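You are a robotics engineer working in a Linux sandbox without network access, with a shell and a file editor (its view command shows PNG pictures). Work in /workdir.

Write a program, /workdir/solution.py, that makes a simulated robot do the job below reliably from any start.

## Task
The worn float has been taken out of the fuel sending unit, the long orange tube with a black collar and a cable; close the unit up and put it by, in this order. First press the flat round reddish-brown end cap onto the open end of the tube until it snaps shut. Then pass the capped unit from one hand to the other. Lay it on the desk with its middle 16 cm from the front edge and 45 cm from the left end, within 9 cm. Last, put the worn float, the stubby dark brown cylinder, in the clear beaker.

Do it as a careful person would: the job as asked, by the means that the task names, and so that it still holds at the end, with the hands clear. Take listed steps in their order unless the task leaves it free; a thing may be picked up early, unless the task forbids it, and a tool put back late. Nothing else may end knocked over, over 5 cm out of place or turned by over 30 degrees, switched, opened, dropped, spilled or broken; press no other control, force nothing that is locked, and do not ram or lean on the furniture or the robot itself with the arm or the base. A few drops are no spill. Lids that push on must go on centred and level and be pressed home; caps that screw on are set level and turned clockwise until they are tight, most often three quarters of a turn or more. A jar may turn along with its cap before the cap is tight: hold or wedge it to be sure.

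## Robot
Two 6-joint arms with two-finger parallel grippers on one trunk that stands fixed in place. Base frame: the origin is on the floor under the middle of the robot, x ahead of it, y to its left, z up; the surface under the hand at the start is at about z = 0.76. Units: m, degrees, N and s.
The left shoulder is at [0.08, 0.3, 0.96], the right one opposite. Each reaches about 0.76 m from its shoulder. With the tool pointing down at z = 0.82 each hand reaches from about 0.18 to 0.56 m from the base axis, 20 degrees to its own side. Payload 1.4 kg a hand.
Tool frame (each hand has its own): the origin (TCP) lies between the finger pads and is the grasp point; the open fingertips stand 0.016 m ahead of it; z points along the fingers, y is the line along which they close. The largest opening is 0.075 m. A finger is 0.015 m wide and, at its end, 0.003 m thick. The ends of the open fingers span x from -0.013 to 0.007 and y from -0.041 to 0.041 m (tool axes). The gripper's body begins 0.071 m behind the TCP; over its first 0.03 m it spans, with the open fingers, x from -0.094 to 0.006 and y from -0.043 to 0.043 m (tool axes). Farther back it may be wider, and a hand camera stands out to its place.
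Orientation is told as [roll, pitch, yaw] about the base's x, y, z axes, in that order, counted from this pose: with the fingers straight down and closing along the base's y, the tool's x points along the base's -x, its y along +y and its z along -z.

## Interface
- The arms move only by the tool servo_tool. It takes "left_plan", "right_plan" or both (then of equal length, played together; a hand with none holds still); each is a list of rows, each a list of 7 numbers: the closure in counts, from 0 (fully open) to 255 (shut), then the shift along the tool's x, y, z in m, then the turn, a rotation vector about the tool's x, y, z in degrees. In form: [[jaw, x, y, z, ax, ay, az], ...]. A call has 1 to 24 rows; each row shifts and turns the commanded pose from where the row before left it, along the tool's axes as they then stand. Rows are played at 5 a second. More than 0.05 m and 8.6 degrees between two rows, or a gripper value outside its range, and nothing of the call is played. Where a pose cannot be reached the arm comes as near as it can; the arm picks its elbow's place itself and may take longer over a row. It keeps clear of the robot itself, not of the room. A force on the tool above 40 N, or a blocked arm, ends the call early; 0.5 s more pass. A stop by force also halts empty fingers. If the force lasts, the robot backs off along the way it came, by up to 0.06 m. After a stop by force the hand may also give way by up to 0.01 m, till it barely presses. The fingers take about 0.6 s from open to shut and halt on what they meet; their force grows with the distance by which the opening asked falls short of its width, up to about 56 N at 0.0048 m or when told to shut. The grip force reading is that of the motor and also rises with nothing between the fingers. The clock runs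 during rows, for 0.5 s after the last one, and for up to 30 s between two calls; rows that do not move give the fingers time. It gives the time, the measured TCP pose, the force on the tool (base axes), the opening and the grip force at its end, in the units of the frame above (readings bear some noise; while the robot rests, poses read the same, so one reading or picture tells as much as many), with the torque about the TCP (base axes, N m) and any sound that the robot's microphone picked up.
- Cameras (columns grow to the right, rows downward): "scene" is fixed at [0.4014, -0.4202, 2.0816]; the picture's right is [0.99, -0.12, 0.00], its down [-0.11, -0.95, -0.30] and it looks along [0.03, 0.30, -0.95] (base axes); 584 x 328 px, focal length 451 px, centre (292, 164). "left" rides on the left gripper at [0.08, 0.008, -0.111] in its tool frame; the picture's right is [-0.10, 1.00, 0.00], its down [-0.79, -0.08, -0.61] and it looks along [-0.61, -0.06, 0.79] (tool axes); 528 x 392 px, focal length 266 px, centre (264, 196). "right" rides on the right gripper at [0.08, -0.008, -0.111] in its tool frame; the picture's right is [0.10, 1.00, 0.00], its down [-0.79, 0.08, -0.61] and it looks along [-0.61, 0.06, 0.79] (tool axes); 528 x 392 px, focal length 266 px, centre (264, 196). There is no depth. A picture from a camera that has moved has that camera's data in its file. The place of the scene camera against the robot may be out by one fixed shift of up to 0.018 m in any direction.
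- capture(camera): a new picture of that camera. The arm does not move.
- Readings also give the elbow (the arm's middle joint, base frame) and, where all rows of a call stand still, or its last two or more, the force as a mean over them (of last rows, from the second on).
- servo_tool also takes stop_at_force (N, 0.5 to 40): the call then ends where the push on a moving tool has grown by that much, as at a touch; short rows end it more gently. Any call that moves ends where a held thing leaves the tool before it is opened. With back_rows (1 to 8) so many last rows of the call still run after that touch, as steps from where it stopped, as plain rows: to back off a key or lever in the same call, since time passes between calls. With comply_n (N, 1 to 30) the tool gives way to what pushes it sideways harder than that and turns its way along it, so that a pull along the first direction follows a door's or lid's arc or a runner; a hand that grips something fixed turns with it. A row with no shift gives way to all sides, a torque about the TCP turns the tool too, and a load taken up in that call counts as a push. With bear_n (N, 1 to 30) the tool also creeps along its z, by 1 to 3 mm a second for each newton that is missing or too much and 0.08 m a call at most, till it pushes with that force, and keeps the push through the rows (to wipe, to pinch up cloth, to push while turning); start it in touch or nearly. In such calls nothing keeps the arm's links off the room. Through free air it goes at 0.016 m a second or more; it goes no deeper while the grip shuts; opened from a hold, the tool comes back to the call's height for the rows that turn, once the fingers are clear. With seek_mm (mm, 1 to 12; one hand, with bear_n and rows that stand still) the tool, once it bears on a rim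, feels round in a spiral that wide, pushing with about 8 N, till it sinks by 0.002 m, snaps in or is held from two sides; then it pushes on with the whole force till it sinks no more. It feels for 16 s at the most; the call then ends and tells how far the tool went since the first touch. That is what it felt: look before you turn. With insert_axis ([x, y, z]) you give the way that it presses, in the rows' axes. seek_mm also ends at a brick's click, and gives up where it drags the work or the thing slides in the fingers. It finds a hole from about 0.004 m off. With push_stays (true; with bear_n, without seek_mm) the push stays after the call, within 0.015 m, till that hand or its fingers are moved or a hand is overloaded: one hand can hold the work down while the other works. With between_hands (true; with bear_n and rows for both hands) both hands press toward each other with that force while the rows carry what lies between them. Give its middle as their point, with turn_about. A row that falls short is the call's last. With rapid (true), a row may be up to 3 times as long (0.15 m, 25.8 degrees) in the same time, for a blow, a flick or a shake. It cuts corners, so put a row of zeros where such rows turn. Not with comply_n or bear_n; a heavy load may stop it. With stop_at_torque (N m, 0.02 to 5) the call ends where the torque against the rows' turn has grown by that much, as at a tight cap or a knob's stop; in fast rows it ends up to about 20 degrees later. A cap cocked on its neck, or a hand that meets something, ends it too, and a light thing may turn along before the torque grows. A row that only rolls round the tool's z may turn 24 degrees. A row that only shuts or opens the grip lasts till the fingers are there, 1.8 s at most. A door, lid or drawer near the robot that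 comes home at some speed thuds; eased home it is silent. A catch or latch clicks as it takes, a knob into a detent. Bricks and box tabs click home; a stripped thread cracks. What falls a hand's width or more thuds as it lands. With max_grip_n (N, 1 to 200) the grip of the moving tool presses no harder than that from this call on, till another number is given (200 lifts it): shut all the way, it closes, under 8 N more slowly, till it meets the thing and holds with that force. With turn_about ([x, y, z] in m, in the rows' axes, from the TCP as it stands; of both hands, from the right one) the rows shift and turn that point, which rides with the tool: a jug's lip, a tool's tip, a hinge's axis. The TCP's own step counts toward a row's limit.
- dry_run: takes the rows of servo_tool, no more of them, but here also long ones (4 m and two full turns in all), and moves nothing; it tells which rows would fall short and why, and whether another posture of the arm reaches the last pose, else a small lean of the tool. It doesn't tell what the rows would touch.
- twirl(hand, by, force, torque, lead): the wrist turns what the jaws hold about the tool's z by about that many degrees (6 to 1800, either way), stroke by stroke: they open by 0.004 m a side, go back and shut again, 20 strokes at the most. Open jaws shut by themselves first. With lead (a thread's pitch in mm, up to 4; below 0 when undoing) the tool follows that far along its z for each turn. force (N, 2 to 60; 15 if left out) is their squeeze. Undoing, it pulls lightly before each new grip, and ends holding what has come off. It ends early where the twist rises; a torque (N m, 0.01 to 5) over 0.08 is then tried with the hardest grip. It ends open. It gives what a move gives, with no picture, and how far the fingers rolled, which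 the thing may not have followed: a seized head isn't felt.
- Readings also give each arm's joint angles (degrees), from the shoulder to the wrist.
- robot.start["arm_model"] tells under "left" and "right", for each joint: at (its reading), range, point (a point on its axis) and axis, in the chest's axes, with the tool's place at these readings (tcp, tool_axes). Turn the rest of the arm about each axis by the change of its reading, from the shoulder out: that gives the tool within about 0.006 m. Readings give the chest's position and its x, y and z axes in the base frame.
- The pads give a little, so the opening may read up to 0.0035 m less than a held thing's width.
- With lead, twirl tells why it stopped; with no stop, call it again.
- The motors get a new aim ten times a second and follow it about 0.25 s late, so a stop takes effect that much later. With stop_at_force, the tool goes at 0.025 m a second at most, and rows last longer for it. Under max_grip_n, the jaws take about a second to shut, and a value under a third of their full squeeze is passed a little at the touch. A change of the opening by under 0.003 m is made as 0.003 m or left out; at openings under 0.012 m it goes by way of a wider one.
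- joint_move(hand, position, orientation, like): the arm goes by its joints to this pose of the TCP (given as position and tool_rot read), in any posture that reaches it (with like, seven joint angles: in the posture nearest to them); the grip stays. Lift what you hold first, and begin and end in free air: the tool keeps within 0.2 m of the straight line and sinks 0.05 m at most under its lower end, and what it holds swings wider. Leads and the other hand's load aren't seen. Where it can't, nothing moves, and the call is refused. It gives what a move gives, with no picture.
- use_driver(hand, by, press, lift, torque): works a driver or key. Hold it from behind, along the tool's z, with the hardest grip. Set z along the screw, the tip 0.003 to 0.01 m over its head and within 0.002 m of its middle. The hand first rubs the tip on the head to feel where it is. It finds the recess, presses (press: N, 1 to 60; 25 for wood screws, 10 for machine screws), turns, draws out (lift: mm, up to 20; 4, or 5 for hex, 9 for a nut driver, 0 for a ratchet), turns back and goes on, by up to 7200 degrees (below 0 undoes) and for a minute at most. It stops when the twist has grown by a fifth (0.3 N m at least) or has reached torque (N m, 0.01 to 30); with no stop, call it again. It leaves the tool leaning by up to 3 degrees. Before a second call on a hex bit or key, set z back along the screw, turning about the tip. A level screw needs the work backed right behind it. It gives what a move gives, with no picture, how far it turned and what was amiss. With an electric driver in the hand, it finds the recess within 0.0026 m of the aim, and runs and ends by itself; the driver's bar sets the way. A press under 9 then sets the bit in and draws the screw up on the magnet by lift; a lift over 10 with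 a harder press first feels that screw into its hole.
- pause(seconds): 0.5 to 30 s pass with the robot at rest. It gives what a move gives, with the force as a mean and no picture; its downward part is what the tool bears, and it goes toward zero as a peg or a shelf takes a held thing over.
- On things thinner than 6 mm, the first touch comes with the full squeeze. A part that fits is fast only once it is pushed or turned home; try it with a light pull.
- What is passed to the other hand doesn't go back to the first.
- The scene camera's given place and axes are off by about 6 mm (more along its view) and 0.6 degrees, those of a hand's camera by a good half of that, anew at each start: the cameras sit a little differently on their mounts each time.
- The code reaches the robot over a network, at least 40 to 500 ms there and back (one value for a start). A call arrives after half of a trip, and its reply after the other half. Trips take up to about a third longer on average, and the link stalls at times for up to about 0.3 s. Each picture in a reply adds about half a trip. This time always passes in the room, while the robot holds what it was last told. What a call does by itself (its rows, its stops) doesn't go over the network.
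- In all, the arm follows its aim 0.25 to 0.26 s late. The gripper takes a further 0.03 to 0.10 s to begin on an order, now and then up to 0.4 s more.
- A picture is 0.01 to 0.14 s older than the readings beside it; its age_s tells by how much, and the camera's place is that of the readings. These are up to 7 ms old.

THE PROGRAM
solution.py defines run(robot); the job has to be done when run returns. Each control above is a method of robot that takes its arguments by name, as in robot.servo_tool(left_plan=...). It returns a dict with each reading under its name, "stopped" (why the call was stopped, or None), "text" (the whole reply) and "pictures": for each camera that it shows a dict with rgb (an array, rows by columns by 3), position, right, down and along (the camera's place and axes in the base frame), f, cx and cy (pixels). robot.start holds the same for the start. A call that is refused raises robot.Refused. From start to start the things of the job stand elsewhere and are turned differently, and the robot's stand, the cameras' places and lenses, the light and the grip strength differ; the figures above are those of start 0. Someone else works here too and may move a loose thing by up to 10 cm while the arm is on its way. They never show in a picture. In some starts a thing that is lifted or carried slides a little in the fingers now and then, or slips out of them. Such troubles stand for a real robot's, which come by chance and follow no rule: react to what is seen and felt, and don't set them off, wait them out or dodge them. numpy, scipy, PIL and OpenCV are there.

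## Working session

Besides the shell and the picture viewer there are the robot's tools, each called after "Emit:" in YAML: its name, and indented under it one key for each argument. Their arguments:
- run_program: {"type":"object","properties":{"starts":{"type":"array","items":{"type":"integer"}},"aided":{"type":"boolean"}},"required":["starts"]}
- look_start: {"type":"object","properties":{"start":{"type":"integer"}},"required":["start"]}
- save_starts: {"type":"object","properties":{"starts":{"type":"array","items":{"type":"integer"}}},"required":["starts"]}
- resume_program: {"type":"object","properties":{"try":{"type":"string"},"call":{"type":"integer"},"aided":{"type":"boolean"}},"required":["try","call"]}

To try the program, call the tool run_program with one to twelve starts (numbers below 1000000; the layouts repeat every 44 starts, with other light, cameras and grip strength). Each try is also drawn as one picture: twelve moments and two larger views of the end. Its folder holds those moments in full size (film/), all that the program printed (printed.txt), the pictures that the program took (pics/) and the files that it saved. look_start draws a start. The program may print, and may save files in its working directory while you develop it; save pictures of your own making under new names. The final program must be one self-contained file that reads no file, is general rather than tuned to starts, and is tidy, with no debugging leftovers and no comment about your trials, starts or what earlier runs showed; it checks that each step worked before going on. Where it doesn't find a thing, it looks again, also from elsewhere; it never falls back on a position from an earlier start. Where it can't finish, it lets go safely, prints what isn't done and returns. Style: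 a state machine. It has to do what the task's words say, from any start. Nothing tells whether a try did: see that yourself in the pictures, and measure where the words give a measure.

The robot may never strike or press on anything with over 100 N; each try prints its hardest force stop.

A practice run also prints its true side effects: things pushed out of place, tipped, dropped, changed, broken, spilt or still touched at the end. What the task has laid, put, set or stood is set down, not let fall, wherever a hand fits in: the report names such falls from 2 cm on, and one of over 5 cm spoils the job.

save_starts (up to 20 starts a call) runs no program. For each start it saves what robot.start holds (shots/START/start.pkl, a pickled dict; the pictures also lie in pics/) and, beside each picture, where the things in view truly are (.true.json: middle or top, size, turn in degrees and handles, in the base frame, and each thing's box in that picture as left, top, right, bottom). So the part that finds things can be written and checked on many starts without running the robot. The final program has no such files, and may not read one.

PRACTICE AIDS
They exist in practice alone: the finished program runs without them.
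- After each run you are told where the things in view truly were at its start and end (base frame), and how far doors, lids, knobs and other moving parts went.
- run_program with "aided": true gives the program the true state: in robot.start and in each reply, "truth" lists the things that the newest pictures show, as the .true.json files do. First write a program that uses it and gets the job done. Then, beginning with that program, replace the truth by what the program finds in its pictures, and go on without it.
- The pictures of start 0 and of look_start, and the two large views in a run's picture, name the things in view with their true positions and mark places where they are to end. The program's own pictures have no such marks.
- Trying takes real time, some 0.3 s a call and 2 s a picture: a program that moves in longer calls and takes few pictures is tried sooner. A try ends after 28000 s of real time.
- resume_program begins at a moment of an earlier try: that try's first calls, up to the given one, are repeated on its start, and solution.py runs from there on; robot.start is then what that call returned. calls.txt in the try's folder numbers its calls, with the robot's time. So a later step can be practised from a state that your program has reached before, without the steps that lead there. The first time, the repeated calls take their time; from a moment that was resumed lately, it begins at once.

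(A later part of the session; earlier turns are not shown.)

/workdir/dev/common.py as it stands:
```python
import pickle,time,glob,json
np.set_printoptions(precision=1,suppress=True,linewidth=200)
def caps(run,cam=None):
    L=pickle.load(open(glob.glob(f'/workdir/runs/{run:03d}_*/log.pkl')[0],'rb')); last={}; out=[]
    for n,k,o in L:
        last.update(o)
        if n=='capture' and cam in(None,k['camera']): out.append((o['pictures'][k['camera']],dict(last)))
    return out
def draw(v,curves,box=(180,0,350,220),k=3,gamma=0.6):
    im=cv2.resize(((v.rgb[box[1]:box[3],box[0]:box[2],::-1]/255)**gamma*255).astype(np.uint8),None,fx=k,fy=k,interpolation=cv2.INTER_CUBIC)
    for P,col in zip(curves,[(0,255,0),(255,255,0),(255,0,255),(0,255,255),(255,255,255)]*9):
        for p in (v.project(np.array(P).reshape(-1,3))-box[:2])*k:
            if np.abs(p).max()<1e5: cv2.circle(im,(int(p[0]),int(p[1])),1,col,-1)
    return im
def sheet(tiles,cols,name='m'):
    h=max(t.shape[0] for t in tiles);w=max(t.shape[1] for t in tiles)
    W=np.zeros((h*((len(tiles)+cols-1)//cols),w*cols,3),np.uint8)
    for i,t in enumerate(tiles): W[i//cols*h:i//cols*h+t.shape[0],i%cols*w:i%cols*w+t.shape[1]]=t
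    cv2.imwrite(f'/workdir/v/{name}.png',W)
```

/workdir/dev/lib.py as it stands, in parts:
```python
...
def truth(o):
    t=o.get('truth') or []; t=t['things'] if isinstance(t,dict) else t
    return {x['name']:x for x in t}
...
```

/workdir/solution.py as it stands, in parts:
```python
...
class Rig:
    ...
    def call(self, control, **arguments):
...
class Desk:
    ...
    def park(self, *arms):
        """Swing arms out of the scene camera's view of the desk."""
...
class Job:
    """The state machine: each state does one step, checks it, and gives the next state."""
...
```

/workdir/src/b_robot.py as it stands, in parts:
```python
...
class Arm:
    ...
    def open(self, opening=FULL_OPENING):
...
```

```bash
cd /workdir && cat src/a_geometry.py src/b_robot.py
```

```text
"""Cap the fuel sending unit, pass it to the other hand, lay it by, and put the worn float in the beaker."""

import collections
import contextlib
import itertools

import cv2
import numpy as np
from scipy import ndimage
from scipy.spatial.transform import Rotation

DESK_Z = 0.76
UP = np.array([0.0, 0.0, 1.0])
FINGERS_DOWN = np.diag([-1.0, 1.0, -1.0])
FULL_OPENING = 0.075
FINGERTIP_Z = 0.0143

GOAL_FROM_FRONT, GOAL_FROM_LEFT, GOAL_RADIUS = 0.16, 0.45, 0.09

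UNIT_LENGTH = 0.383
TUBE_LENGTH = 0.274
TUBE_RADIUS = 0.0223
BORE_RADIUS = 0.0185
COLLAR_RADIUS = 0.0345
# Along the tube, counted from the collar: the unit's centre of mass and its middle.
BALANCE, MIDDLE = 0.059, TUBE_LENGTH - UNIT_LENGTH / 2


# ---------------------------------------------------------------- geometry

def unit(vector):
    vector = np.asarray(vector, float)
    return vector / (np.linalg.norm(vector, axis=-1, keepdims=True) + 1e-12)


def turn(vector):
    """Rotation matrix of a rotation vector."""
    return cv2.Rodrigues(np.asarray(vector, float))[0]


def turn_of(matrix):
    return Rotation.from_matrix(matrix).as_rotvec()


def turn_between(a, b):
    normal = np.cross(a, b)
    return turn(unit(normal) * np.arctan2(np.linalg.norm(normal), a @ b))


def heading(azimuth, elevation=0.0):
    a, e = np.radians([azimuth, elevation])
    return np.array([np.cos(a) * np.cos(e), np.sin(a) * np.cos(e), np.sin(e)])


def azimuth_of(vector):
    return np.degrees(np.arctan2(vector[1], vector[0]))


def across(vector, axis):
    """The part of a vector that is square to an axis."""
    return vector - axis * (vector @ axis)


def basis(axis):
    """Two directions square to an axis, and the axis, as rows."""
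    first = unit(np.cross(axis, np.eye(3)[np.argmin(np.abs(axis))]))
    return np.array([first, np.cross(axis, first), axis])


def circle(middle, radius, axis=UP, count=16):
    angles = np.linspace(0, 2 * np.pi, count, endpoint=False)
    return np.asarray(middle)[..., None, :] + radius * np.c_[np.cos(angles), np.sin(angles)] @ basis(axis)[:2]


def tool_axes(forward, lean, roll=0.0):
    """Fingers down across the line `forward`, their tips leaning along it, the hand rolled to its left."""
    down = unit(across(-UP, forward))
    square = np.column_stack([-forward, np.cross(forward, down), down])
    return turn(-forward * np.radians(roll)) @ square @ turn([0, -np.radians(lean), 0])


class Pose:
    def __init__(self, position, axes):
        self.position, self.axes = np.array(position, float), axes

    @classmethod
    def placing(cls, local, point, axes):
        """The pose with these axes that brings a point of the tool to a point of the room."""
        return cls(point - axes @ local, axes)

    def to_room(self, local):
        return self.position + np.asarray(local) @ self.axes.T

    def to_tool(self, points):
        return (points - self.position) @ self.axes

    def shifted(self, shift):
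        return Pose(self.position + shift, self.axes)

    def toward(self, other, share):
        return Pose(self.position + share * (other.position - self.position),
                    self.axes @ turn(share * turn_of(self.axes.T @ other.axes)))

    def step_to(self, other):
        """Shift (m) and turn (degrees) to another pose, in this pose's axes."""
        return self.to_tool(other.position), np.degrees(turn_of(self.axes.T @ other.axes))

    def steps_to(self, other, pace):
        shift, angle = self.step_to(other)
        return int(np.ceil(max(np.linalg.norm(shift) / 0.035, np.linalg.norm(angle) / 7, 1e-3) / pace))

    def backed_off(self, gap):
        return self.shifted(-gap * self.axes[:, 2])


def finger_points(opening, side):
    """Corners of one finger's cross-sections from its tip to its root, in tool axes."""
    return np.array([(x, side * (opening / 2 + y), FINGERTIP_Z - rise)
                     for rise in np.linspace(0, 0.08, 9)
                     for x in np.linspace(0.006, -0.006 - 0.9 * rise - max(rise - 0.06, 0), 5)
                     for y in (0, 0.003 + 0.27 * rise)])


def hand_points(opening):
    """Points on the fingers, rail, motor and camera of a hand, in tool axes."""
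    rail = itertools.product(np.linspace(-0.094, 0.006, 6), np.linspace(-0.043, 0.043, 5), [-0.066])
    motor = itertools.product((-0.074, -0.044, -0.014), (-0.03, 0, 0.03), (-0.1, -0.14, -0.18))
    camera = itertools.product((0.03, 0.066, 0.1), (-0.02, 0.02), (-0.098, -0.13))
    return np.vstack([finger_points(opening, 1), finger_points(opening, -1), *rail, *motor, *camera])


# ---------------------------------------------------------------- the robot

class Chain:
    """Kinematics of one arm's six moving joints."""

    USED = [0, 1, 3, 4, 5, 6]

    def __init__(self, start, side):
        model = start["arm_model"][side]
        chest = Pose(start["chest position"], np.array(start["chest axes"]).T)
        self.rest = np.radians(model["at"])[self.USED]
        self.low, self.high = np.radians(model["range"])[self.USED].T
        self.pivots = chest.to_room(np.array(model["point"])[self.USED])
        self.hinges = unit(np.array(model["axis"])[self.USED] @ chest.axes.T)
        self.tool = Pose(chest.to_room(model["tcp"]), turn(turn_of(chest.axes @ np.array(model["tool_axes"]).T)))

    def forward(self, joints):
        """The tool's pose and the Jacobian."""
        axes, shift, pivots, hinges = np.eye(3), np.zeros(3), [], []
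        for pivot, hinge, angle in zip(self.pivots, self.hinges, joints - self.rest):
            pivots.append(axes @ pivot + shift)
            hinges.append(axes @ hinge)
            axes = axes @ turn(hinge * angle)
            shift = pivots[-1] - axes @ pivot
        pose = Pose(axes @ self.tool.position + shift, axes @ self.tool.axes)
        return pose, np.vstack([np.cross(hinges, pose.position - pivots).T, np.transpose(hinges)])

    def solve(self, goal, joints, turn_weight=0.2, margin=0.0):
        """The joint angles that come nearest to a pose, and what they miss it by."""
        weights = np.repeat([1, turn_weight], 3)
        for _ in range(40):
            pose, jacobian = self.forward(joints)
            miss = weights * np.r_[goal.position - pose.position, turn_of(goal.axes @ pose.axes.T)]
            if np.linalg.norm(miss) < 1e-5:
                break
            jacobian = jacobian * weights[:, None]
            pull = jacobian.T @ miss
            jacobian[:, np.where(pull > 0, joints >= self.high - margin, joints <= self.low + margin)] = 0
            step = np.linalg.solve(jacobian.T @ jacobian + 1e-5 * np.eye(6), jacobian.T @ miss)
            if np.abs(step).max() < 1e-5:
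                break
            joints = np.clip(joints + step * min(1, 0.4 / np.abs(step).max()), self.low + margin, self.high - margin)
        return joints, np.linalg.norm(miss)


class Arm:
    """One arm. Its joints are springs with friction, so it keeps three poses apart: `aim`, where the tool is meant
    to be; `sent`, the command, which lies beyond that by what a load or a push bends; and `pose`, where it is."""

    STIFFNESS = np.array([80.0, 80.0, 80.0, 10.0, 10.0, 10.0])
    FRICTION = np.radians([0.15, 0.55, 0.35, 0.25, 0.3, 0.3])
    MARGIN = np.radians([5, 5, 28, 4, 30, 4])
    EASY = np.radians([0, 30, 90, 30, 90, 0])

    def __init__(self, rig, side):
        self.rig, self.side = rig, side
        self.chain = Chain(rig.reading, side)
        self.shoulder = self.chain.pivots[0] * [1, 1, 0]
        self.sign = np.sign(self.shoulder[1])
        self.aim = self.sent = self.pose
        self.jaw = 0
        self.mount_error = np.zeros(3)
        self.load, self.held = None, Sighting(np.zeros(3), UP)
        self.push, self.weight = np.zeros(3), 0.0

    @property
    def pose(self):
        angles = self.rig.reading[self.side + "_tool_rot"]
        axes = Rotation.from_euler("xyz", angles, degrees=True).as_matrix() @ FINGERS_DOWN
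        return Pose(self.rig.reading[self.side + "_position"], axes)

    @property
    def opening(self):
        return self.rig.reading[self.side + "_grip_width"]

    @property
    def force(self):
        return np.array(self.rig.reading[self.side + "_contact_force"])

    def joints_at(self, pose):
        return self.chain.solve(pose, np.radians(self.rig.reading[self.side + "_joint angles"])[Chain.USED])[0]

    def reaches(self, *poses):
        return all(self.chain.solve(pose, self.EASY, margin=self.MARGIN)[1] < 1e-3 for pose in poses)

    def outward(self, point):
        return azimuth_of(point - self.shoulder)

    def command_for(self, joints):
        pose, jacobian = self.chain.forward(joints)
        wrench = np.r_[self.push + self.weight * UP, np.cross(pose.axes @ self.held.at(BALANCE), self.weight * UP)]
        bent = joints + jacobian.T @ wrench / self.STIFFNESS
        return self.chain.forward(np.clip(bent, self.chain.low + 0.03, self.chain.high - 0.03))[0]

    def rows_to(self, goal, pace=1.0):
        """Rows along the straight way to a pose, bent where needed to stay within reach."""
        start, count, rows = self.aim, self.aim.steps_to(goal, pace), []
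        for share in np.arange(1, count + 1) / count:
            joints = self.chain.solve(start.toward(goal, share), self.EASY, 0.1, 0.7 * self.MARGIN)[0]
            self.aim, stage = self.chain.forward(joints)[0], self.command_for(joints)
            for left in range(self.sent.steps_to(stage, 1.2 * pace), 0, -1):
                before, self.sent = self.sent, self.sent.toward(stage, 1 / left)
                rows.append([self.jaw, *np.concatenate(before.step_to(self.sent)).tolist()])
        return rows

    def move(self, *goals, pace=1.0, rest=0):
        self.rig.move({self: goals}, pace, rest)

    def swing_to(self, goal):
        """Move by the joints. This also sets the robot's commanded pose anew, which a move cut short leaves unknown."""
        joints = self.chain.solve(goal, self.EASY)[0]
        command = self.command_for(joints)
        angles = Rotation.from_matrix(command.axes @ FINGERS_DOWN).as_euler("xyz", degrees=True)
        reply = self.rig.call("joint_move", hand=self.side, position=command.position.tolist(),
                              orientation=angles.tolist(), like=np.insert(np.degrees(joints), 2, 0).tolist())
        self.aim, self.sent = (self.pose, self.pose) if reply["stopped"] else (goal, command)

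    def settle(self, goal, tolerance=0.002, tries=4, pace=1.0):
        """Go to a pose and make up for friction and sag, joint by joint."""
        wanted = self.joints_at(goal)
        sag = np.zeros(6)
        for attempt in range(tries):
            miss = wanted - self.joints_at(self.pose)
            if attempt:
                sag += np.clip(0.5 * miss, -0.02, 0.02)
            lead = self.FRICTION * np.clip(miss / np.radians(0.15), -1, 1)
            self.move(self.chain.forward(wanted + sag + lead)[0], pace=pace)
            if np.linalg.norm(self.pose.position - goal.position) < tolerance:
                break

    def trim(self, position, axis, tolerance=0.0005, tries=3):
        """Bring the tool onto the line through a position, with the wrist alone: its joints move the finest."""
        wrist = [3, 4]
        for _ in range(tries):
            miss = across(position - self.pose.position, axis)
            if np.linalg.norm(miss) < tolerance:
                break
            joints, aimed = self.joints_at(self.pose), self.joints_at(self.aim)
            levers = (np.eye(3) - np.outer(axis, axis)) @ self.chain.forward(joints)[1][:3, wrist]
            step = np.linalg.lstsq(levers, miss, rcond=None)[0]
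            slack = np.sign(step) * np.clip((joints - aimed)[wrist] * np.sign(step), 0, self.FRICTION[wrist])
            aimed[wrist] += np.clip(step, -0.03, 0.03) + slack
            self.move(self.chain.forward(aimed)[0])

    def open(self, opening=FULL_OPENING):
        self.jaw = int(round(255 * (1 - min(opening / FULL_OPENING, 1))))
        self.load, self.weight = None, 0.0
        for _ in range(4):
            self.rig.play({self: []}, 1)
            if self.opening > min(opening, FULL_OPENING) - 0.003:
                return
        raise Setback(f"the {self.side} hand does not open")

    def grip(self, thing, seen, *squeezes):
        """Close the fingers on a thing, with each of these forces in turn."""
        self.jaw = 255
        for squeeze in squeezes:
            self.rig.play({self: []}, 1, max_grip_n=squeeze)
        self.load, self.held = thing, seen.in_tool(self.pose)
        self.check_load()

    def holds(self, thing):
        return self.load is thing is not None and -0.007 < self.opening - 2 * thing.radius < 0.004

    def check_load(self):
        if not self.holds(self.load):
            raise Setback(f"the {self.side} hand does not hold what it should")

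    def calibrate(self):
        shift, support = measure_mount(self.rig.look(self.side), self.pose, self.opening)
        note('mount', shift * 1e3, support)  #D
        if support > 0.5:
            self.mount_error = shift

    def look(self):
        view = self.rig.look(self.side)
        view.origin -= self.pose.axes @ self.mount_error
        view.hide_hand(self.pose, self.opening)
        return view

    def masked(self, view):
        """The view with what the hand's load hides marked as unseen."""
        if self.load:
            view.hide(self.load.shape.corners(self.held.in_room(self.pose)))
        return view


class Rig:
    """Both arms, the newest readings and what the microphone has heard."""

    def __init__(self, robot):
        self.robot = robot
        self.reading = dict(robot.start)
        self.heard = ""
        self.left, self.right = Arm(self, "left"), Arm(self, "right")

    def call(self, control, **arguments):
        try:
            reply = getattr(self.robot, control)(**arguments)
        except self.robot.Refused as refusal:
            note('REFUSED', control, refusal)  #D
            return {"stopped": f"refused: {refusal}", "text": ""}
        self.reading.update(reply)
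        self.heard += "".join(line for line in reply["text"].splitlines() if line.startswith("heard"))
        return reply

    def play(self, plans, rest=0, **options):
        """Play rows for one arm or both. Tells whether all of them were played."""
        length = max(map(len, plans.values())) + rest
        plans = {arm: rows + [[arm.jaw, 0, 0, 0, 0, 0, 0]] * (length - len(rows)) for arm, rows in plans.items()}
        for first in range(0, length, 24):
            part = {arm.side + "_plan": rows[first:first + 24] for arm, rows in plans.items()}
            reply = self.call("servo_tool", **part, **options)
            if reply["stopped"] or "out of reach" in reply["text"]:
                for arm in plans:
                    arm.push, arm.weight = np.zeros(3), arm.weight * arm.holds(UNIT)
                    arm.swing_to(arm.pose)
                if reply["stopped"]:
                    raise Setback(f"a move was stopped ({reply['stopped']})")
                return False
        return True

    def bear(self, loads, count):
        """Change, over so many rows, the push that each of these arms gives and the weight that it carries."""
        plans = {arm: [] for arm in loads}
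        for (arm, (push, weight)), left in itertools.product(loads.items(), range(count, 0, -1)):
            arm.push, arm.weight = arm.push + (push - arm.push) / left, arm.weight + (weight - arm.weight) / left
            plans[arm] += arm.rows_to(arm.aim)
        self.play(plans, 1)

    def ease(self, weights):
        """Let these arms stay where they are, pushing on nothing and carrying these weights."""
        for arm in weights:
            arm.aim = arm.pose
        self.bear({arm: (0, weight) for arm, weight in weights.items()}, 6)

    def move(self, ways, pace=1.0, rest=0):
        """Move one arm or both through their lists of poses."""
        for _ in range(3):
            if self.play({arm: [row for goal in goals for row in arm.rows_to(goal, pace)]
                          for arm, goals in ways.items()}, rest):
                return
        raise Setback("a pose was out of reach")

    def look(self, camera="scene"):
        return View(self.call("capture", camera=camera)["pictures"][camera])


class Setback(Exception):
    """A step did not work."""

    def __init__(self, reason, next_state=None):
        super().__init__(reason)
        self.reason, self.next_state = reason, next_state


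class OutOfReach(Setback):
    """No pose of the arm suits a step."""
```

```bash
cd /workdir && cat src/c_vision.py; cat dev/lib.py; cat dev/ed.py; cat dev/judge.py; ls runs/058 runs/058/* | head -60
```

```text
# ---------------------------------------------------------------- pictures

RANDOM = np.random.default_rng(0)


class Sighting(collections.namedtuple("Sighting", "face axis support", defaults=[1.0])):
    """A round thing: the middle of an end face, the axis into its body, and how well a picture bears that out."""

    def in_tool(self, pose):
        return Sighting(pose.to_tool(self.face), self.axis @ pose.axes, self.support)

    def in_room(self, pose):
        return Sighting(pose.to_room(self.face), pose.axes @ self.axis, self.support)

    def at(self, depth):
        return self.face + np.multiply.outer(depth, self.axis)


def sample(image, pixels):
    """Bilinear samples of an image at pixels of any array shape."""
    flat = pixels.reshape(-1, 2).astype(np.float32) - 0.5
    count = len(flat)
    flat = np.concatenate([flat, np.zeros((-count % 1024, 2), np.float32)]).reshape(-1, 1024, 2)
    values = cv2.remap(image, flat, None, cv2.INTER_LINEAR, borderMode=cv2.BORDER_REPLICATE)
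    return values.reshape((-1,) + image.shape[2:])[:count].reshape(pixels.shape[:-1] + image.shape[2:])


def wood_tone(tone):
    """The tone of the desk's wood in a picture; some cameras make its colour much stronger than others."""
    wood = np.array([4.3, 0.47, 0.55])
    for _ in range(4):
        woody = (np.abs(tone[..., 1:] - np.maximum(wood[1:], [0.46, 0.54])) < [0.17, 0.25]).all(-1)
        wood = np.median(tone[woody], 0) if woody.any() else wood
    return wood


class View:
    """A picture with its camera. `clear` is 1 where nothing known stands in the way."""

    def __init__(self, picture):
        self.rgb = np.asarray(picture["rgb"], np.float32)
        self.origin = np.array(picture["position"], float)
        self.axes = np.column_stack([picture["right"], picture["down"], picture["along"]])
        self.focal = float(picture["f"])
        self.centre = np.array([picture["cx"], picture["cy"]], float)
        self.clear = np.zeros(self.rgb.shape[:2], np.float32)
        self.clear[3:-3, 3:-3] = 1
        red, green, blue = np.log(cv2.GaussianBlur(self.rgb, (0, 0), 0.7) + 8).transpose(2, 0, 1)
        self.tone = np.dstack([(red + green + blue) / 3, red - green, green - blue])
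        self.wood = wood_tone(self.tone[::2, ::2])
        self.tensors = {}

    def project(self, points):
        local = (points - self.origin) @ self.axes
        return self.centre + self.focal * local[..., :2] / np.maximum(local[..., 2:], 1e-3)

    def tone_at(self, points):
        """Log brightness, redness and yellowness where points of the room show, over those of the desk's wood."""
        return sample(self.tone, self.project(points)) - self.wood

    def sees(self, points):
        return sample(self.clear, self.project(points)) > 0.99

    def hide(self, points, margin=2):
        """Mark what lies behind the convex body with these corners as not seen."""
        hull = cv2.convexHull(np.clip(self.project(points), -2000, 2000).astype(np.int32))
        cv2.fillConvexPoly(self.clear, hull, 0)
        cv2.polylines(self.clear, [hull], True, 0, 2 * margin)
        self.tensors = {}

    def hide_hand(self, pose, opening):
        for side in (1, -1):
            self.hide(pose.to_room(finger_points(opening, side)), 1)
        self.hide(pose.to_room(list(itertools.product((-0.094, 0.006), (-0.06, 0.06), (-0.06, -0.1)))))

    def curve(self, points, tangents):
        """Pixels and their normals for points on a curve in the room."""
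        pixels = self.project(points)
        along = unit(self.project(points + 1e-4 * tangents) - pixels)
        return pixels, along[..., ::-1] * [1, -1]

    def edge_score(self, curves, blur=1.0):
        """How well curves lie on edges of their own direction, from 0 to 1."""
        if blur not in self.tensors:
            smooth = cv2.GaussianBlur(self.tone * np.float32([1, 2, 1.5]), (0, 0), blur)
            gx, gy = (cv2.Sobel(smooth, -1, *order, scale=np.hypot(blur, 1) / 8) for order in ((1, 0), (0, 1)))
            self.tensors[blur] = np.dstack([(gx * gx).sum(2), (gx * gy).sum(2), (gy * gy).sum(2), self.clear])
        pixels, normals = self.curve(*curves)
        xx, xy, yy, clear = np.moveaxis(sample(self.tensors[blur], pixels), -1, 0)
        nx, ny = normals[..., 0], normals[..., 1]
        square = np.maximum(xx * nx * nx + 2 * xy * nx * ny + yy * ny * ny, 0)
        edge = np.maximum(np.sqrt(square) - np.sqrt(np.maximum(xx + yy - square, 0)), 0)
        return (clear * edge / (edge + 0.06) + 0.15 * (1 - clear)).mean(-1)

    def line_score(self, curves, blur=1.0):
        """How well curves lie on thin dark lines, from 0 to 1."""
        pixels, normals = self.curve(*curves)
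        before, on, after = (sample(self.tone, pixels + way * normals)[..., 0] for way in (-2.5 * blur, 0, 2.5 * blur))
        dip = np.maximum(np.minimum(before, after) - on, 0) * sample(self.clear, pixels)
        return (dip / (dip + 0.06)).mean(-1)


def search(score, spread, count):
    """The parameters, within about `spread` of zero, that maximise score(parameters, blur)."""
    spread = np.asarray(spread, float)

    def merit(trials, blur):
        flat = trials.reshape(-1, len(spread))
        values = np.concatenate([score(flat[i:i + 300] * spread, blur) for i in range(0, len(flat), 300)])
        return values.reshape(trials.shape[:-1]) - 0.003 * (trials ** 2).sum(-1)

    seeds = RANDOM.normal(size=(count, len(spread)))
    seeds[0] = 0
    values = merit(seeds, 1.5)
    for stage, share in enumerate((1, 0.7, 0.5, 0.35, 0.25, 0.15, 0.1, 0.06, 0.03, 0.03)):
        keep = int(share * count / 120) + 1
        moves = RANDOM.normal(size=(keep, (count // 10 + 40) // keep, len(spread)))
        moves *= 0.3 * 0.85 ** stage * np.exp(RANDOM.uniform(-1.8, 0.8, moves.shape))
        moves[:, 0] = 0
        trials = seeds[np.argsort(-values)[:keep], None] + moves
        values = merit(trials, 1.5 if stage < 3 else 1.0)
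        seeds, values = trials[np.arange(keep), values.argmax(1)], values.max(1)
    return seeds[values.argmax()] * spread


def refine(view, curves_of, guess, spread):
    """Pull a model onto the nearest edges. Gives its parameters and the share of its outline that lies on one."""
    params, spread = np.array(guess, float), np.asarray(spread, float)
    offsets = np.arange(-4, 4.01, 0.25)
    nudges = np.diag(spread * 1e-3)
    for reach in (2.0, 1.5, 1.2, 1.0):
        pixels, normals = view.curve(*curves_of(params))
        sideways = normals[:, None, None, ::-1] * [1, -1] * np.array([-1.0, 0, 1])[:, None]
        profile = sample(view.rgb, pixels[:, None, None] + offsets[:, None, None] * normals[:, None, None] + sideways)
        slope = ndimage.gaussian_filter1d(profile.mean(2), 2.6, axis=1, order=1, mode="nearest") * 4
        slope = np.linalg.norm(slope - 0.5 * slope.mean(-1, keepdims=True), axis=-1)
        before, here, after = slope[:, :-2], slope[:, 1:-1], slope[:, 2:]
        merit = here * (here >= before) * (here > after) * np.exp(-0.5 * (offsets[1:-1] / reach) ** 2)
        pick = (np.arange(len(pixels)), merit.argmax(1))
        gap = offsets[1:-1][pick[1]] + 0.125 * np.clip(
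            (after - before)[pick] / np.maximum((2 * here - before - after)[pick], 1e-6), -1, 1)
        clear = sample(view.clear, pixels) > 0.99
        trust = clear * (merit[pick] > 0) * here[pick] ** 2 / (here[pick] ** 2 + 3.0 ** 2)
        jacobian = ((view.project(curves_of(params + nudges)[0]) - pixels) * normals).sum(-1).T * 1e3
        step = np.zeros(len(params))
        for _ in range(5):
            miss = gap - jacobian @ step
            weight = trust / (1 + (miss / (0.6 * reach)) ** 2) ** 2
            step = np.linalg.solve(jacobian.T * weight @ jacobian + 0.5 * np.eye(len(params)),
                                   jacobian.T @ (weight * gap) - 0.5 * params / spread)
        params += step * spread
    return params, ((np.abs(miss) < 0.8) & (trust > 0.25)).sum() / max(clear.sum(), 0.3 * len(clear))


class Cylinder:
    """Outline of a cylinder. Each of its `rings` is (radius, depth, number of points, share that shows)."""

    def __init__(self, radius, length, rings, side_points, flare=0.0, far_end=True):
        self.radius, self.length, self.flare = radius, length, flare
        self.rings, self.side_points, self.far_end = rings, side_points, far_end

    def outline(self, eye, face, axis):
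        """Points and tangents of the edges that show from `eye`."""
        face, axis = face[..., None, :], axis[..., None, :]
        depth = ((eye - face) * axis).sum(-1, keepdims=True)
        offset = eye - face - axis * depth
        distance = np.linalg.norm(offset, axis=-1, keepdims=True) + 1e-9
        near = offset / distance
        side = np.cross(axis, near)
        limb = np.arccos(np.clip((self.radius + self.flare * depth) / distance, -0.999, 0.999))
        parts = []

        def arc(middle, radius, angles):
            cos, sin = np.cos(angles), np.sin(angles)
            parts.append((middle + radius * (cos * near + sin * side), cos * side - sin * near))

        for radius, sunk, count, share in self.rings:
            arc(face + sunk * axis, radius, share * np.linspace(-np.pi, np.pi, count, endpoint=False)[:, None])
        steps = (np.arange(self.side_points)[:, None] + 0.5) / self.side_points * self.length
        for sign in (1, -1):
            outward = np.cos(limb) * near + sign * np.sin(limb) * side
            line = face + self.radius * outward + steps * (axis + self.flare * outward)
            parts.append((line, np.broadcast_to(axis + self.flare * outward, line.shape)))
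        if self.far_end:
            arc(face + self.length * axis, self.radius + self.flare * self.length,
                limb * np.linspace(-0.97, 0.97, 30)[:, None])
        return tuple(np.concatenate(part, -2) for part in zip(*parts))

    def fit(self, view, guess, shift, depth, lean, tries=3, pivot=0.0):
        """Find it within about `shift` across the view and `depth` along it of a guess, and leaning from that by
        about `lean` degrees round the point that lies `pivot` behind its face."""
        face, axis, _ = guess
        ways = basis(unit(guess.at(pivot) - view.origin))
        spread = np.r_[shift, shift, depth, np.radians([lean, lean])]

        def placed(params):
            leaning = unit(axis + params[..., 3:] @ basis(axis)[:2])
            return guess.at(pivot) + params[..., :3] @ ways - pivot * leaning, leaning

        def curves_of(params):
            return self.outline(view.origin, *placed(params))

        def score(params, blur):
            return view.edge_score(curves_of(params), blur) + self.colour_score(view, *placed(params))

        def shown(params):
            return view.sees(curves_of(params)[0]).mean() + 1e-6

        best = Sighting(face, axis, 0.0)
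        for _ in range(tries):
            params, support = refine(view, curves_of, search(score, spread, 6000), spread)
            support *= min(shown(params) / shown(0 * params) / 0.85, 1)
            best = max(best, Sighting(*placed(params), support), key=lambda found: found.support)
            if best.support > 0.8:
                break
        return best

    def colour_score(self, view, face, axis):
        return 0

    def corners(self, sighting):
        return np.vstack([circle(sighting.at(depth), self.radius + self.flare * depth, sighting.axis)
                          for depth in (0, self.length)])


def measure_mount(view, pose, opening):
    """By how much a hand's camera is off its given place, told from where it sees the fingertips."""
    edges = (((0.006, 0.0028, -0.001), (0.006, 0.0078, -0.026), 16), ((0.006, 0.0008, 0), (0.006, 0.0016, 0), 3),
             ((0.005, 0, 0), (-0.006, 0, 0), 6), ((-0.006, 0, 0), (-0.03, 0, -0.027), 14))
    points, tangents = [], []
    for side, (first, last, count) in itertools.product((1, -1), edges):
        line = pose.to_room((np.linspace(first, last, count) + [0, opening / 2, FINGERTIP_Z]) * [1, side, 1])
        points += list(line)
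        tangents += [unit(line[-1] - line[0])] * count

    def curves_of(shift):
        return np.array(points) + shift[..., None, :] @ pose.axes.T, np.array(tangents)

    spread = [0.003] * 3
    shift = search(lambda trials, blur: view.edge_score(curves_of(trials), blur), spread, 2000)
    return refine(view, curves_of, shift, spread)


import os
for _f in ('a_geometry','b_robot','c_vision','d_finders'):
    if os.path.exists(f'/workdir/src/{_f}.py'): exec(compile(open(f'/workdir/src/{_f}.py').read(),_f,'exec'))
exec(open('/workdir/dev/common.py').read())
np.set_printoptions(precision=3,suppress=True,linewidth=200)
def truth(o):
    t=o.get('truth') or []; t=t['things'] if isinstance(t,dict) else t
    return {x['name']:x for x in t}
def pose_of(o,side):
    return Pose(o[side+'_position'],Rotation.from_euler('xyz',o[side+'_tool_rot'],degrees=True).as_matrix()@FINGERS_DOWN)
def shot(s):
    o=pickle.load(open(f'/workdir/shots/{s}/start.pkl','rb')); T={}
    for f in glob.glob(f'/workdir/shots/{s}/pics/*.true.json')+glob.glob(f'/workdir/shots/{s}/*.true.json'): T.update(truth({'truth':json.load(open(f))}))
    return o,T
def views(path):
    L=pickle.load(open(glob.glob(f'/workdir/runs/{path}/log.pkl')[0],'rb')); last={}; T={}
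    for i,(n,k,o,t) in enumerate(L):
        last.update(o); T.update(truth(o))
        if n=='capture':
            c=k['camera']; v=View(o['pictures'][c]); v.tag=t; v.cam=c; v.T=dict(T); v.call=i; v.reading=dict(last); v.picture=o['pictures'][c]
            if c!='scene': v.pose=pose_of(last,c); v.opening=last[c+'_grip_width']; v.hide_hand(v.pose,v.opening)
            yield v
def mounts(path):
    o=pickle.load(open(glob.glob(f'/workdir/runs/{path}/log.pkl')[0],'rb'))[0][2]
    return {c:measure_mount(View(o['pictures'][c]),pose_of(o,c),o[c+'_grip_width'])[0] for c in('left','right')}
def cviews(path):
    m=mounts(path)
    for v in views(path):
        if v.cam!='scene': v.origin-=v.pose.axes@m[v.cam]
        yield v
def fits(path,name):
    F=pickle.load(open(glob.glob(f'/workdir/runs/{path}/fits.pkl')[0],'rb')); V={v.call:v for v in cviews(path)}
    for f in F:
        if f[1]==name and f[0] in V:
            v=V[f[0]]; v.clear=f[6].astype(np.float32); v.tensors={}
            yield v,Sighting(*f[3]),Sighting(*f[4]),f[5]
def pic(run,name):
    base=f'/workdir/runs/{run}/pics/{name}'; j=json.load(open(base+'.json'))
    j['rgb']=cv2.imread(base+'.png')[...,::-1]; v=View(j)
    return v
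def sub(f,a,b):
    p='/workdir/src/'+{'a':'a_geometry','b':'b_robot','c':'c_vision','d':'d_finders','e':'e_job','y':'y_debug'}[f]+'.py'
    s=open(p).read()
    assert s.count(a)==1,(s.count(a),a)
    open(p,'w').write(s.replace(a,b))
def span(f,a,z,b):
    p='/workdir/src/'+{'a':'a_geometry','b':'b_robot','c':'c_vision','d':'d_finders','e':'e_job','y':'y_debug'}[f]+'.py'
    s=open(p).read()
    assert s.count(a)==1,(s.count(a),a)
    i=s.index(a); j=s.index(z,i) if z else len(s)
    open(p,'w').write(s[:i]+b+s[j:])
import sys,numpy as np
# judge.py  deskx desky yaw unitx unity ...
a=np.array(sys.argv[1:],float).reshape(-1,5)
for x,y,w,ux,uy in a:
    h=lambda d:np.array([np.cos(np.radians(d)),np.sin(np.radians(d))])
    print(round(float(np.linalg.norm([x,y]-0.35*h(w)+0.028*h(w+90)-[ux,uy])),3),end=' ')ls: cannot access 'runs/058': No such file or directory
ls: cannot access 'runs/058/*': No such file or directory
```

```bash
cd /workdir && ls runs | tail -40; ls runs/058* | head -30; df -h . | tail -1
```

```text
054_start255
054_start256
054_start257
054_start258
054_start259
054_start260
054_start261
055_start259
055_start284
055_start303
055_start347
056_start259
056_start303
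056_start347
056_start391
056_start435
057_start262
057_start263
057_start264
057_start265
057_start266
057_start267
057_start268
057_start269
057_start270
057_start271
057_start391
057_start479
058_start272
058_start273
058_start274
058_start275
058_start276
058_start277
058_start278
058_start279
058_start280
058_start281
058_start282
058_start283
runs/058_start272:
calls.txt
film
film.png
pics
printed.txt
solution.py

runs/058_start273:
calls.txt
film
film.png
pics
printed.txt
solution.py

runs/058_start274:
calls.txt
film
film.png
pics
printed.txt
solution.py

runs/058_start275:
calls.txt
film
film.png
pics
printed.txt
/dev/vda        252G   11G   71G  14% /
```

```bash
cd /workdir && ls runs/058_start273/pics | tail -30; ls runs/058_start273/film; cat runs/058_start273/printed.txt; cat dev/common.py; cat dev/show.py
```

```text
095_left.json
095_left.png
102_left.json
102_left.png
104_right.json
104_right.png
108_right.json
108_right.png
121_right.json
121_right.png
135_scene.json
135_scene.png
138_right.json
138_right.png
140_right.json
140_right.png
143_right.json
143_right.png
150_right.json
150_right.png
152_right.json
152_right.png
154_right.json
154_right.png
161_right.json
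161_right.png
168_right.json
168_right.png
171_scene.json
171_scene.png
00_0s.png
01_13s.png
02_31s.png
03_42s.png
04_63s.png
05_80s.png
06_92s.png
07_111s.png
08_135s.png
09_156s.png
10_185s.png
11_196s.png
import pickle,time,glob,json
np.set_printoptions(precision=1,suppress=True,linewidth=200)
def caps(run,cam=None):
    L=pickle.load(open(glob.glob(f'/workdir/runs/{run:03d}_*/log.pkl')[0],'rb')); last={}; out=[]
    for n,k,o in L:
        last.update(o)
        if n=='capture' and cam in(None,k['camera']): out.append((o['pictures'][k['camera']],dict(last)))
    return out
def draw(v,curves,box=(180,0,350,220),k=3,gamma=0.6):
    im=cv2.resize(((v.rgb[box[1]:box[3],box[0]:box[2],::-1]/255)**gamma*255).astype(np.uint8),None,fx=k,fy=k,interpolation=cv2.INTER_CUBIC)
    for P,col in zip(curves,[(0,255,0),(255,255,0),(255,0,255),(0,255,255),(255,255,255)]*9):
        for p in (v.project(np.array(P).reshape(-1,3))-box[:2])*k:
            if np.abs(p).max()<1e5: cv2.circle(im,(int(p[0]),int(p[1])),1,col,-1)
    return im
def sheet(tiles,cols,name='m'):
    h=max(t.shape[0] for t in tiles);w=max(t.shape[1] for t in tiles)
    W=np.zeros((h*((len(tiles)+cols-1)//cols),w*cols,3),np.uint8)
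    for i,t in enumerate(tiles): W[i//cols*h:i//cols*h+t.shape[0],i%cols*w:i%cols*w+t.shape[1]]=t
    cv2.imwrite(f'/workdir/v/{name}.png',W)
import sys,pickle,glob,cv2,numpy as np,os
# show.py cols x0 y0 x1 y1 k run:call,call ...
cols,x0,y0,x1,y1=map(int,sys.argv[1:6]); k=float(sys.argv[6]); T=[]
for spec in sys.argv[7:]:
    run,calls=spec.split(':'); d=glob.glob(f'/workdir/runs/{run}')[0]; L=pickle.load(open(d+'/log.pkl','rb'))
    F=pickle.load(open(d+'/fits.pkl','rb')) if os.path.exists(d+'/fits.pkl') else []
    for c in map(int,calls.split(',')):
        while L[c][0]!='capture': c-=1
        rgb=L[c][2]['pictures'][L[c][1]['camera']]['rgb'][y0:y1,x0:x1,::-1]/255
        im=cv2.resize((np.clip(rgb/np.percentile(rgb,97),0,1)**0.65*235).astype(np.uint8),None,fx=k,fy=k,interpolation=cv2.INTER_CUBIC if k>1 else cv2.INTER_AREA)
        for f in F:
            if f[0]==c:
                for p in (f[2][::2]-[x0,y0])*k:
                    if np.abs(p).max()<1e4: cv2.circle(im,(int(p[0]),int(p[1])),1,{'CAP':(0,255,0),'FLOAT':(0,255,255),'MOUTH':(255,255,0),'TUBE':(255,255,0)}[f[1]],-1)
        cv2.putText(im,f'{run}:{c}',(2,12),0,0.4,(0,255,0)); T.append(im)
h=max(t.shape[0] for t in T);w=max(t.shape[1] for t in T);W=np.zeros((h*((len(T)+cols-1)//cols),w*cols,3),np.uint8)
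for i,t in enumerate(T): W[i//cols*h:i//cols*h+t.shape[0],i%cols*w:i%cols*w+t.shape[1]]=t
cv2.imwrite('/workdir/v/m.png',W)
```

View /workdir/runs/058_start273/film.png

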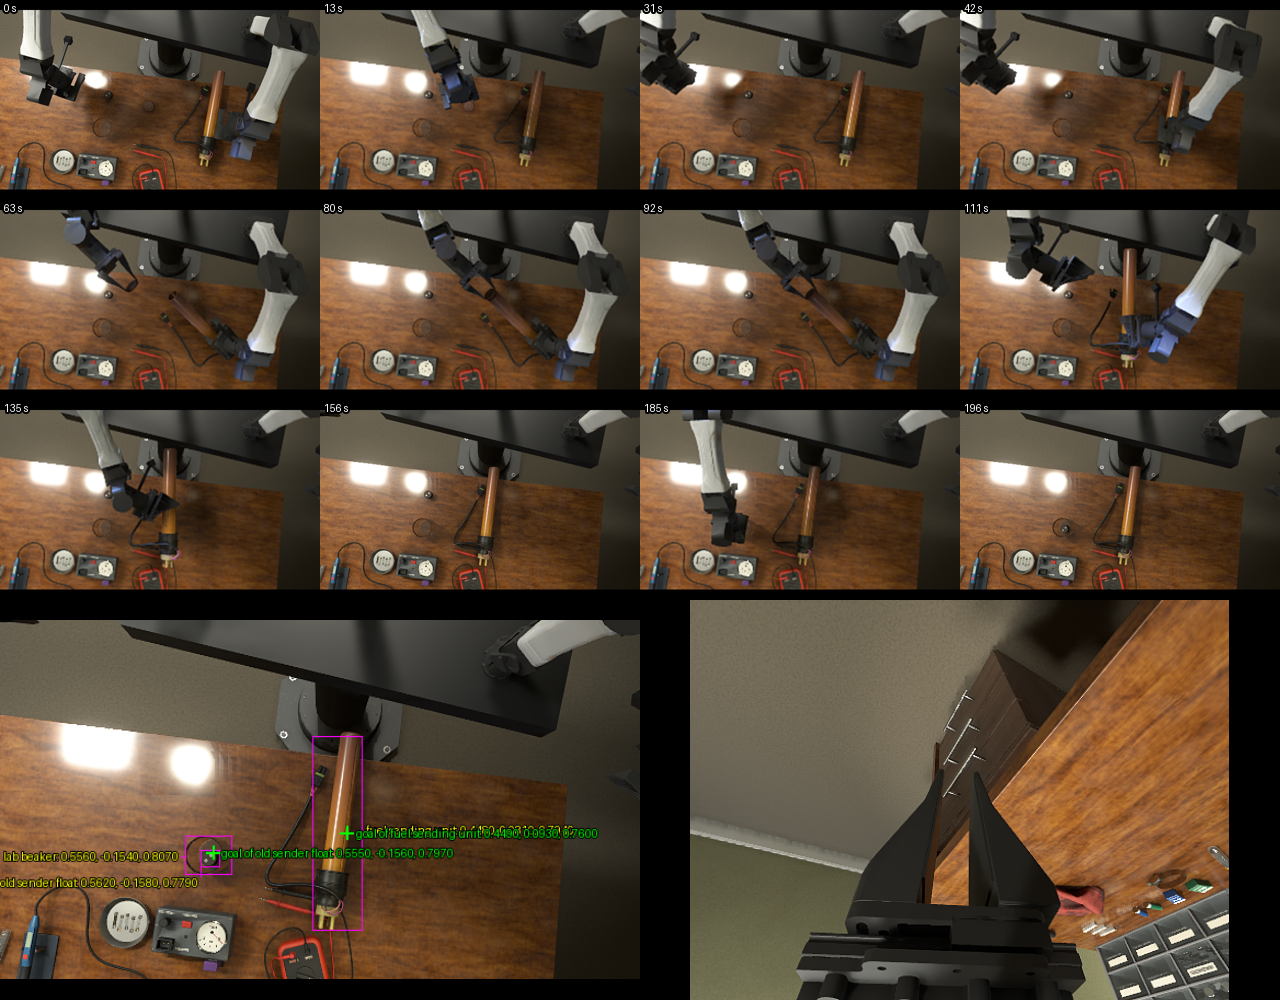

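```bash
cd /workdir && cat src/y_debug.py build.sh dev/sum.py
```

```text
import pickle
np.set_printoptions(precision=4,suppress=True,linewidth=200)
LOG=[]; NOTES=[]; TAG=['']; RIG=[]
def fmt(x):
    if isinstance(x,Sighting): return f'<{(x.face*1e3).round(1)} {x.axis.round(3)} {x.support:.2f}>'
    return str(x.round(3) if isinstance(x,np.ndarray) and np.abs(x).max()<1.3 else x.round(1) if isinstance(x,np.ndarray) else round(x,4) if isinstance(x,float) else x)
def note(*a): NOTES.append(' '.join((f'[{len(LOG)-1}] '+' '.join(map(fmt,a))).split()))
def truth(o):
    t=o.get('truth') or []; t=t['things'] if isinstance(t,dict) else t
    return {x['name']:x for x in t}
class Spy:
    def __init__(s,r): s.r=r; s.start=r.start; s.Refused=r.Refused; LOG.append(('start',{},r.start,''))
    def __getattr__(s,n):
        def f(**k):
            o=getattr(s.r,n)(**k); LOG.append((n,k,o,TAG[0]))
            x=[l for l in o['text'].splitlines() if not l.startswith(('left_','right_','chest','clock','left joints','right joints','taken','stops so far'))]
            if x: note('TEXT',x)
            return o
        return f
_run=run
def run(robot):
    try: _run(Spy(robot))
    finally: pickle.dump(LOG,open('log.pkl','wb')); pickle.dump(FITS,open('fits.pkl','wb')); open('notes.txt','w').write('\n'.join(NOTES)+'\n')
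FITS=[]
_fit=Cylinder.fit
def _spy_fit(self,view,guess,*a,**k):
    f=_fit(self,view,guess,*a,**k)
    name='CAP' if self is CAP.shape else 'FLOAT' if self is FLOAT.shape else 'MOUTH' if self is MOUTH else 'TUBE'
    FITS.append((len(LOG)-1,name,view.project(self.outline(view.origin,f.face,f.axis)[0]),tuple(f),tuple(guess),a,view.clear.astype(bool)))
    return f
Cylinder.fit=_spy_fit

def mouth_note(self,found):
    arm=self.right; cap = arm.held.in_room(arm.pose); F = np.array([unit(np.cross(arm.pose.axes[:, 1], cap.axis)), arm.pose.axes[:, 1], cap.axis])
    note('mouth', found, 'moved', (F @ (found.face - self.mouth.face) * 1e3).round(1), 'off', (F @ (found.face - cap.at(CAP.shape.length)) * 1e3).round(1), np.degrees(F @ found.axis)[:2].round(1))
#!/bin/bash
cd /workdir
if [ "$1" = final ]; then cat src/[a-e]_*.py | grep -v '#D$' > solution.py; else cat src/[a-e]_*.py src/y_debug.py > solution.py; fi
python3 -c "import ast;ast.parse(open('solution.py').read())"
import sys,glob,re
for d in sorted(glob.glob(f'/workdir/runs/{sys.argv[1]}_*'),key=lambda d:int(d.split('start')[1])):
    N=open(d+'/notes.txt').read().splitlines(); out=[]
    for i,l in enumerate(N):
        if 'SETBACK' in l or 'REFUSED' in l or ('TEXT' in l and 'heard: snap' not in l): out.append(l[:150])
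        if 'push' in l and 'snap' in l: out.append('snap@'+l.split()[2])
        if ' close ' in l:
            m=re.search(r'(\d\.\d\d)> \[(.*)\]',l)
            if not m: out.append(l)
            else:
                v=[float(x) for x in m[2].split()]
                if sum(x*x for x in v)**.5>30 or float(m[1])<(0.6 if 'beaker' in l else 0.72): out.append(' '.join(l.split()[:3])+f' {m[1]} {[round(x) for x in v]}')
        if '] mouth ' in l and float(re.search(r'(\d\.\d\d)> ',l)[1])<0.75: out.append(l.split()[0]+'mouth'+re.search(r'(\d\.\d\d)> ',l)[1])
        if ' laid ' in l: out.append(l.split(' ',1)[1])
    print(d.split('/')[-1],'; '.join(out)[:600])
```

```bash
cd /workdir && ./build.sh && cat >> solution.py <<'EOF'

def _watch(self):
    self.desk.park(self.right, self.left)
    for i in range(8):
        o=self.rig.call('capture',camera='scene'); T=truth(o)
        print(o.get('clock'), [(k[:12],v.get('middle'),v.get('turn')) for k,v in T.items() if 'send' in k and 'float' not in k])
        self.rig.call('pause',seconds=6)
    return None
Job.check_unit=_watch
EOF
```

```text
(no output)
```

Emit:
run_program:
  starts: [273]
  aided: true

```text
start 273: the program ran to its end; ended at 215 s after 132 calls; force stops 0; side effects: none; picture: runs/059_start273/film.png
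truly, at the start (base frame, m): fuel sending unit middle [0.413, 0.247, 0.794], turned -152.0 degrees; desk front top [0.461, -0.258, 0.76], turned -83.0 degrees; old sender float middle [0.425, -0.183, 0.775], turned -126.0 degrees; lab beaker middle [0.556, -0.154, 0.807], turned -113.0 degrees; sender connector middle [0.321, 0.196, 0.767], turned 74.0 degrees; sender cable middle [0.484, 0.172, 0.782]; connector latch middle [0.305, 0.184, 0.767], turned to -0.0 degrees (shut 0.0, open 14.0); sender end cap middle [0.431, -0.01, 0.765], turned -83.0 degrees; fuse holder cap middle [0.698, -0.201, 0.821], turned -83.0 degrees; tester switch middle [0.693, -0.16, 0.814], turned to -10.0 degrees (shut -10.0, open 10.0); test probe middle [0.592, 0.022, 0.768], turned 115.0 degrees; one amp fuse middle [0.724, -0.266, 0.767], turned -88.0 degrees; five amp fuse middle [0.727, -0.29, 0.767], turned -78.0 degrees; fuse dish middle [0.727, -0.291, 0.77], turned -83.0 degrees; smoked five amp fuse middle [0.73, -0.313, 0.767], turned -83.0 degrees; one amp fuse middle [0.73, -0.277, 0.767], turned -83.0 degrees
truly, at the end (base frame, m): fuel sending unit middle [0.462, 0.08, 0.795], turned 126.0 degrees; desk front top [0.461, -0.258, 0.76], turned -83.0 degrees; old sender float middle [0.425, -0.183, 0.775], turned -126.0 degrees; lab beaker middle [0.556, -0.154, 0.807], turned -113.0 degrees
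truly, parts that move: connector latch turns from 0 (shut) to 14 (open) degrees: -0 at the start, -0 to -0 on the way, -0 at the end; tester switch turns from -10 (shut) to 10 (open) degrees: -10 at the start, -10 to -10 on the way, -10 at the end; multimeter dial turns from 0 (shut) to 135 (open) degrees: 0 at the start, 0 to 0 on the way, 0 at the end
None [('fuel sending', None, None)]
None [('fuel sending', None, None)]
None [('fuel sending', None, None)]
None [('fuel sending', None, None)]
None [('fuel sending', None, None)]
None [('fuel sending', None, None)]
None [('fuel sending', None, None)]
None [('fuel sending', None, None)]
Not done: lay the unit at its place
Not done: put the float in the beaker
```

```bash
cd /workdir && cat > /tmp/a.py <<'EOF'
exec(open('/workdir/dev/lib.py').read())
L=pickle.load(open('runs/059_start273/log.pkl','rb'))
for i,(n,k,o,t) in enumerate(L):
    T=truth(o)
    if i>100 and n=='capture' : print(i,t,T.get('fuel sending unit'), T.get('sender connector'), T.get('test probe'))
EOF
python3 /tmp/a.py | cut -c1-700; tail -22 runs/059_start273/notes.txt | cut -c1-200
```

```text
104 lay_unit {'name': 'fuel sending unit', 'centre': [0.447, 0.107, 0.858], 'size': [0.077, 0.069, 0.383], 'yaw': 104.0, 'tilt': 87, 'foot_top_z': [0.804, 0.911]} {'name': 'sender connector', 'centre': [0.414, 0.011, 0.802], 'size': [0.022, 0.015, 0.07], 'yaw': 51.0, 'tilt': 47, 'foot_top_z': [0.769, 0.835]} {'name': 'test probe', 'centre': [0.619, 0.017, 0.768], 'size': [0.017, 0.017, 0.121], 'yaw': 111.0, 'tilt': 87, 'foot_top_z': [0.756, 0.779]}
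117 _watch {'name': 'fuel sending unit', 'centre': [0.462, 0.08, 0.795], 'size': [0.077, 0.069, 0.383], 'yaw': 126.0, 'tilt': 93, 'foot_top_z': [0.744, 0.846]} None None
119 _watch {'name': 'fuel sending unit', 'centre': [0.462, 0.08, 0.795], 'size': [0.077, 0.069, 0.383], 'yaw': 126.0, 'tilt': 93, 'foot_top_z': [0.744, 0.846]} None None
121 _watch {'name': 'fuel sending unit', 'centre': [0.462, 0.08, 0.795], 'size': [0.077, 0.069, 0.383], 'yaw': 126.0, 'tilt': 93, 'foot_top_z': [0.744, 0.846]} None None
123 _watch {'name': 'fuel sending unit', 'centre': [0.462, 0.08, 0.795], 'size': [0.077, 0.069, 0.383], 'yaw': 126.0, 'tilt': 93, 'foot_top_z': [0.744, 0.846]} None None
125 _watch {'name': 'fuel sending unit', 'centre': [0.462, 0.08, 0.795], 'size': [0.077, 0.069, 0.383], 'yaw': 126.0, 'tilt': 93, 'foot_top_z': [0.744, 0.846]} None None
127 _watch {'name': 'fuel sending unit', 'centre': [0.462, 0.08, 0.795], 'size': [0.077, 0.069, 0.383], 'yaw': 126.0, 'tilt': 93, 'foot_top_z': [0.744, 0.846]} None None
129 _watch {'name': 'fuel sending unit', 'centre': [0.462, 0.08, 0.795], 'size': [0.077, 0.069, 0.383], 'yaw': 126.0, 'tilt': 93, 'foot_top_z': [0.744, 0.846]} None None
131 _watch {'name': 'fuel sending unit', 'centre': [0.462, 0.08, 0.795], 'size': [0.077, 0.069, 0.383], 'yaw': 126.0, 'tilt': 93, 'foot_top_z': [0.744, 0.846]} None None
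[77] push 15 [469.9 221.8 856.1] [394.9 53.9 971.4] heard: snap
[79] STATE check_cap
[82] capped <[403.1 62.1 969.4] [ 0.387 0.717 -0.579] 0.76> <[399.9 56.4 968.5] [ 0.419 0.744 -0.52 ] 0.61>
[83] STATE offer_unit
[84] unit in left 0.0425 <[-58. -1.8 4. ] [ 0.992 0.014 -0.128] 0.42> was <[-59.4 -0.6 5.3] [ 0.978 0.004 -0.211] 0.69>
[84] pass [0.461 0.068 0.957] [0.412 0.066 0.958]
[88] STATE take_over
[89] unit in left 0.0425 <[-60. -0.2 -0.8] [ 0.996 0.004 -0.088] 0.47> was <[-58. -1.8 4. ] [ 0.992 0.014 -0.128] 0.42>
[91] unit by right 0.09 <[527.5 98.3 938.7] [-0.972 -0.234 0.008] 0.65> [ 6.6 12. -15.9]
[93] unit by right 0.045 <[528.1 98.7 941.6] [-0.972 -0.236 0.012] 0.66> [0.6 0.4 3. ]
[98] openings 0.0425 0.0425 0.0425
[98] STATE give_over
[102] STATE lay_unit
[102] lay [0.425 0.16 0.031] 17.5 -25
[104] unit in right 0.0425 <[-102.7 0.8 31.8] [ 0.935 0.02 -0.355] 0.71> was <[-102.1 0.3 36. ] [ 0.928 0.001 -0.373] 0.66>
[107] lower [ 1.9 2.8 13.5] 0.0043 [-1.7, -0.3, 0.8]
[108] lower [2.7 2.4 8.4] 0.0052 [-5.7, -4.2, 1.0]
[109] lower [4. 3.9 4.9] 0.0077 [0.5, 0.1, -0.5]
[110] lower [5.1 5.3 0.9] 0.0097 [0.2, 0.2, 0.6]
[111] lower [ 7.4 7.6 -1. ] 0.0138 [-0.3, 0.8, 0.6]
[112] lower [ 9.4 9. -3.1] 0.0177 [-0.9, 0.4, 1.4]
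[115] STATE _watch
```

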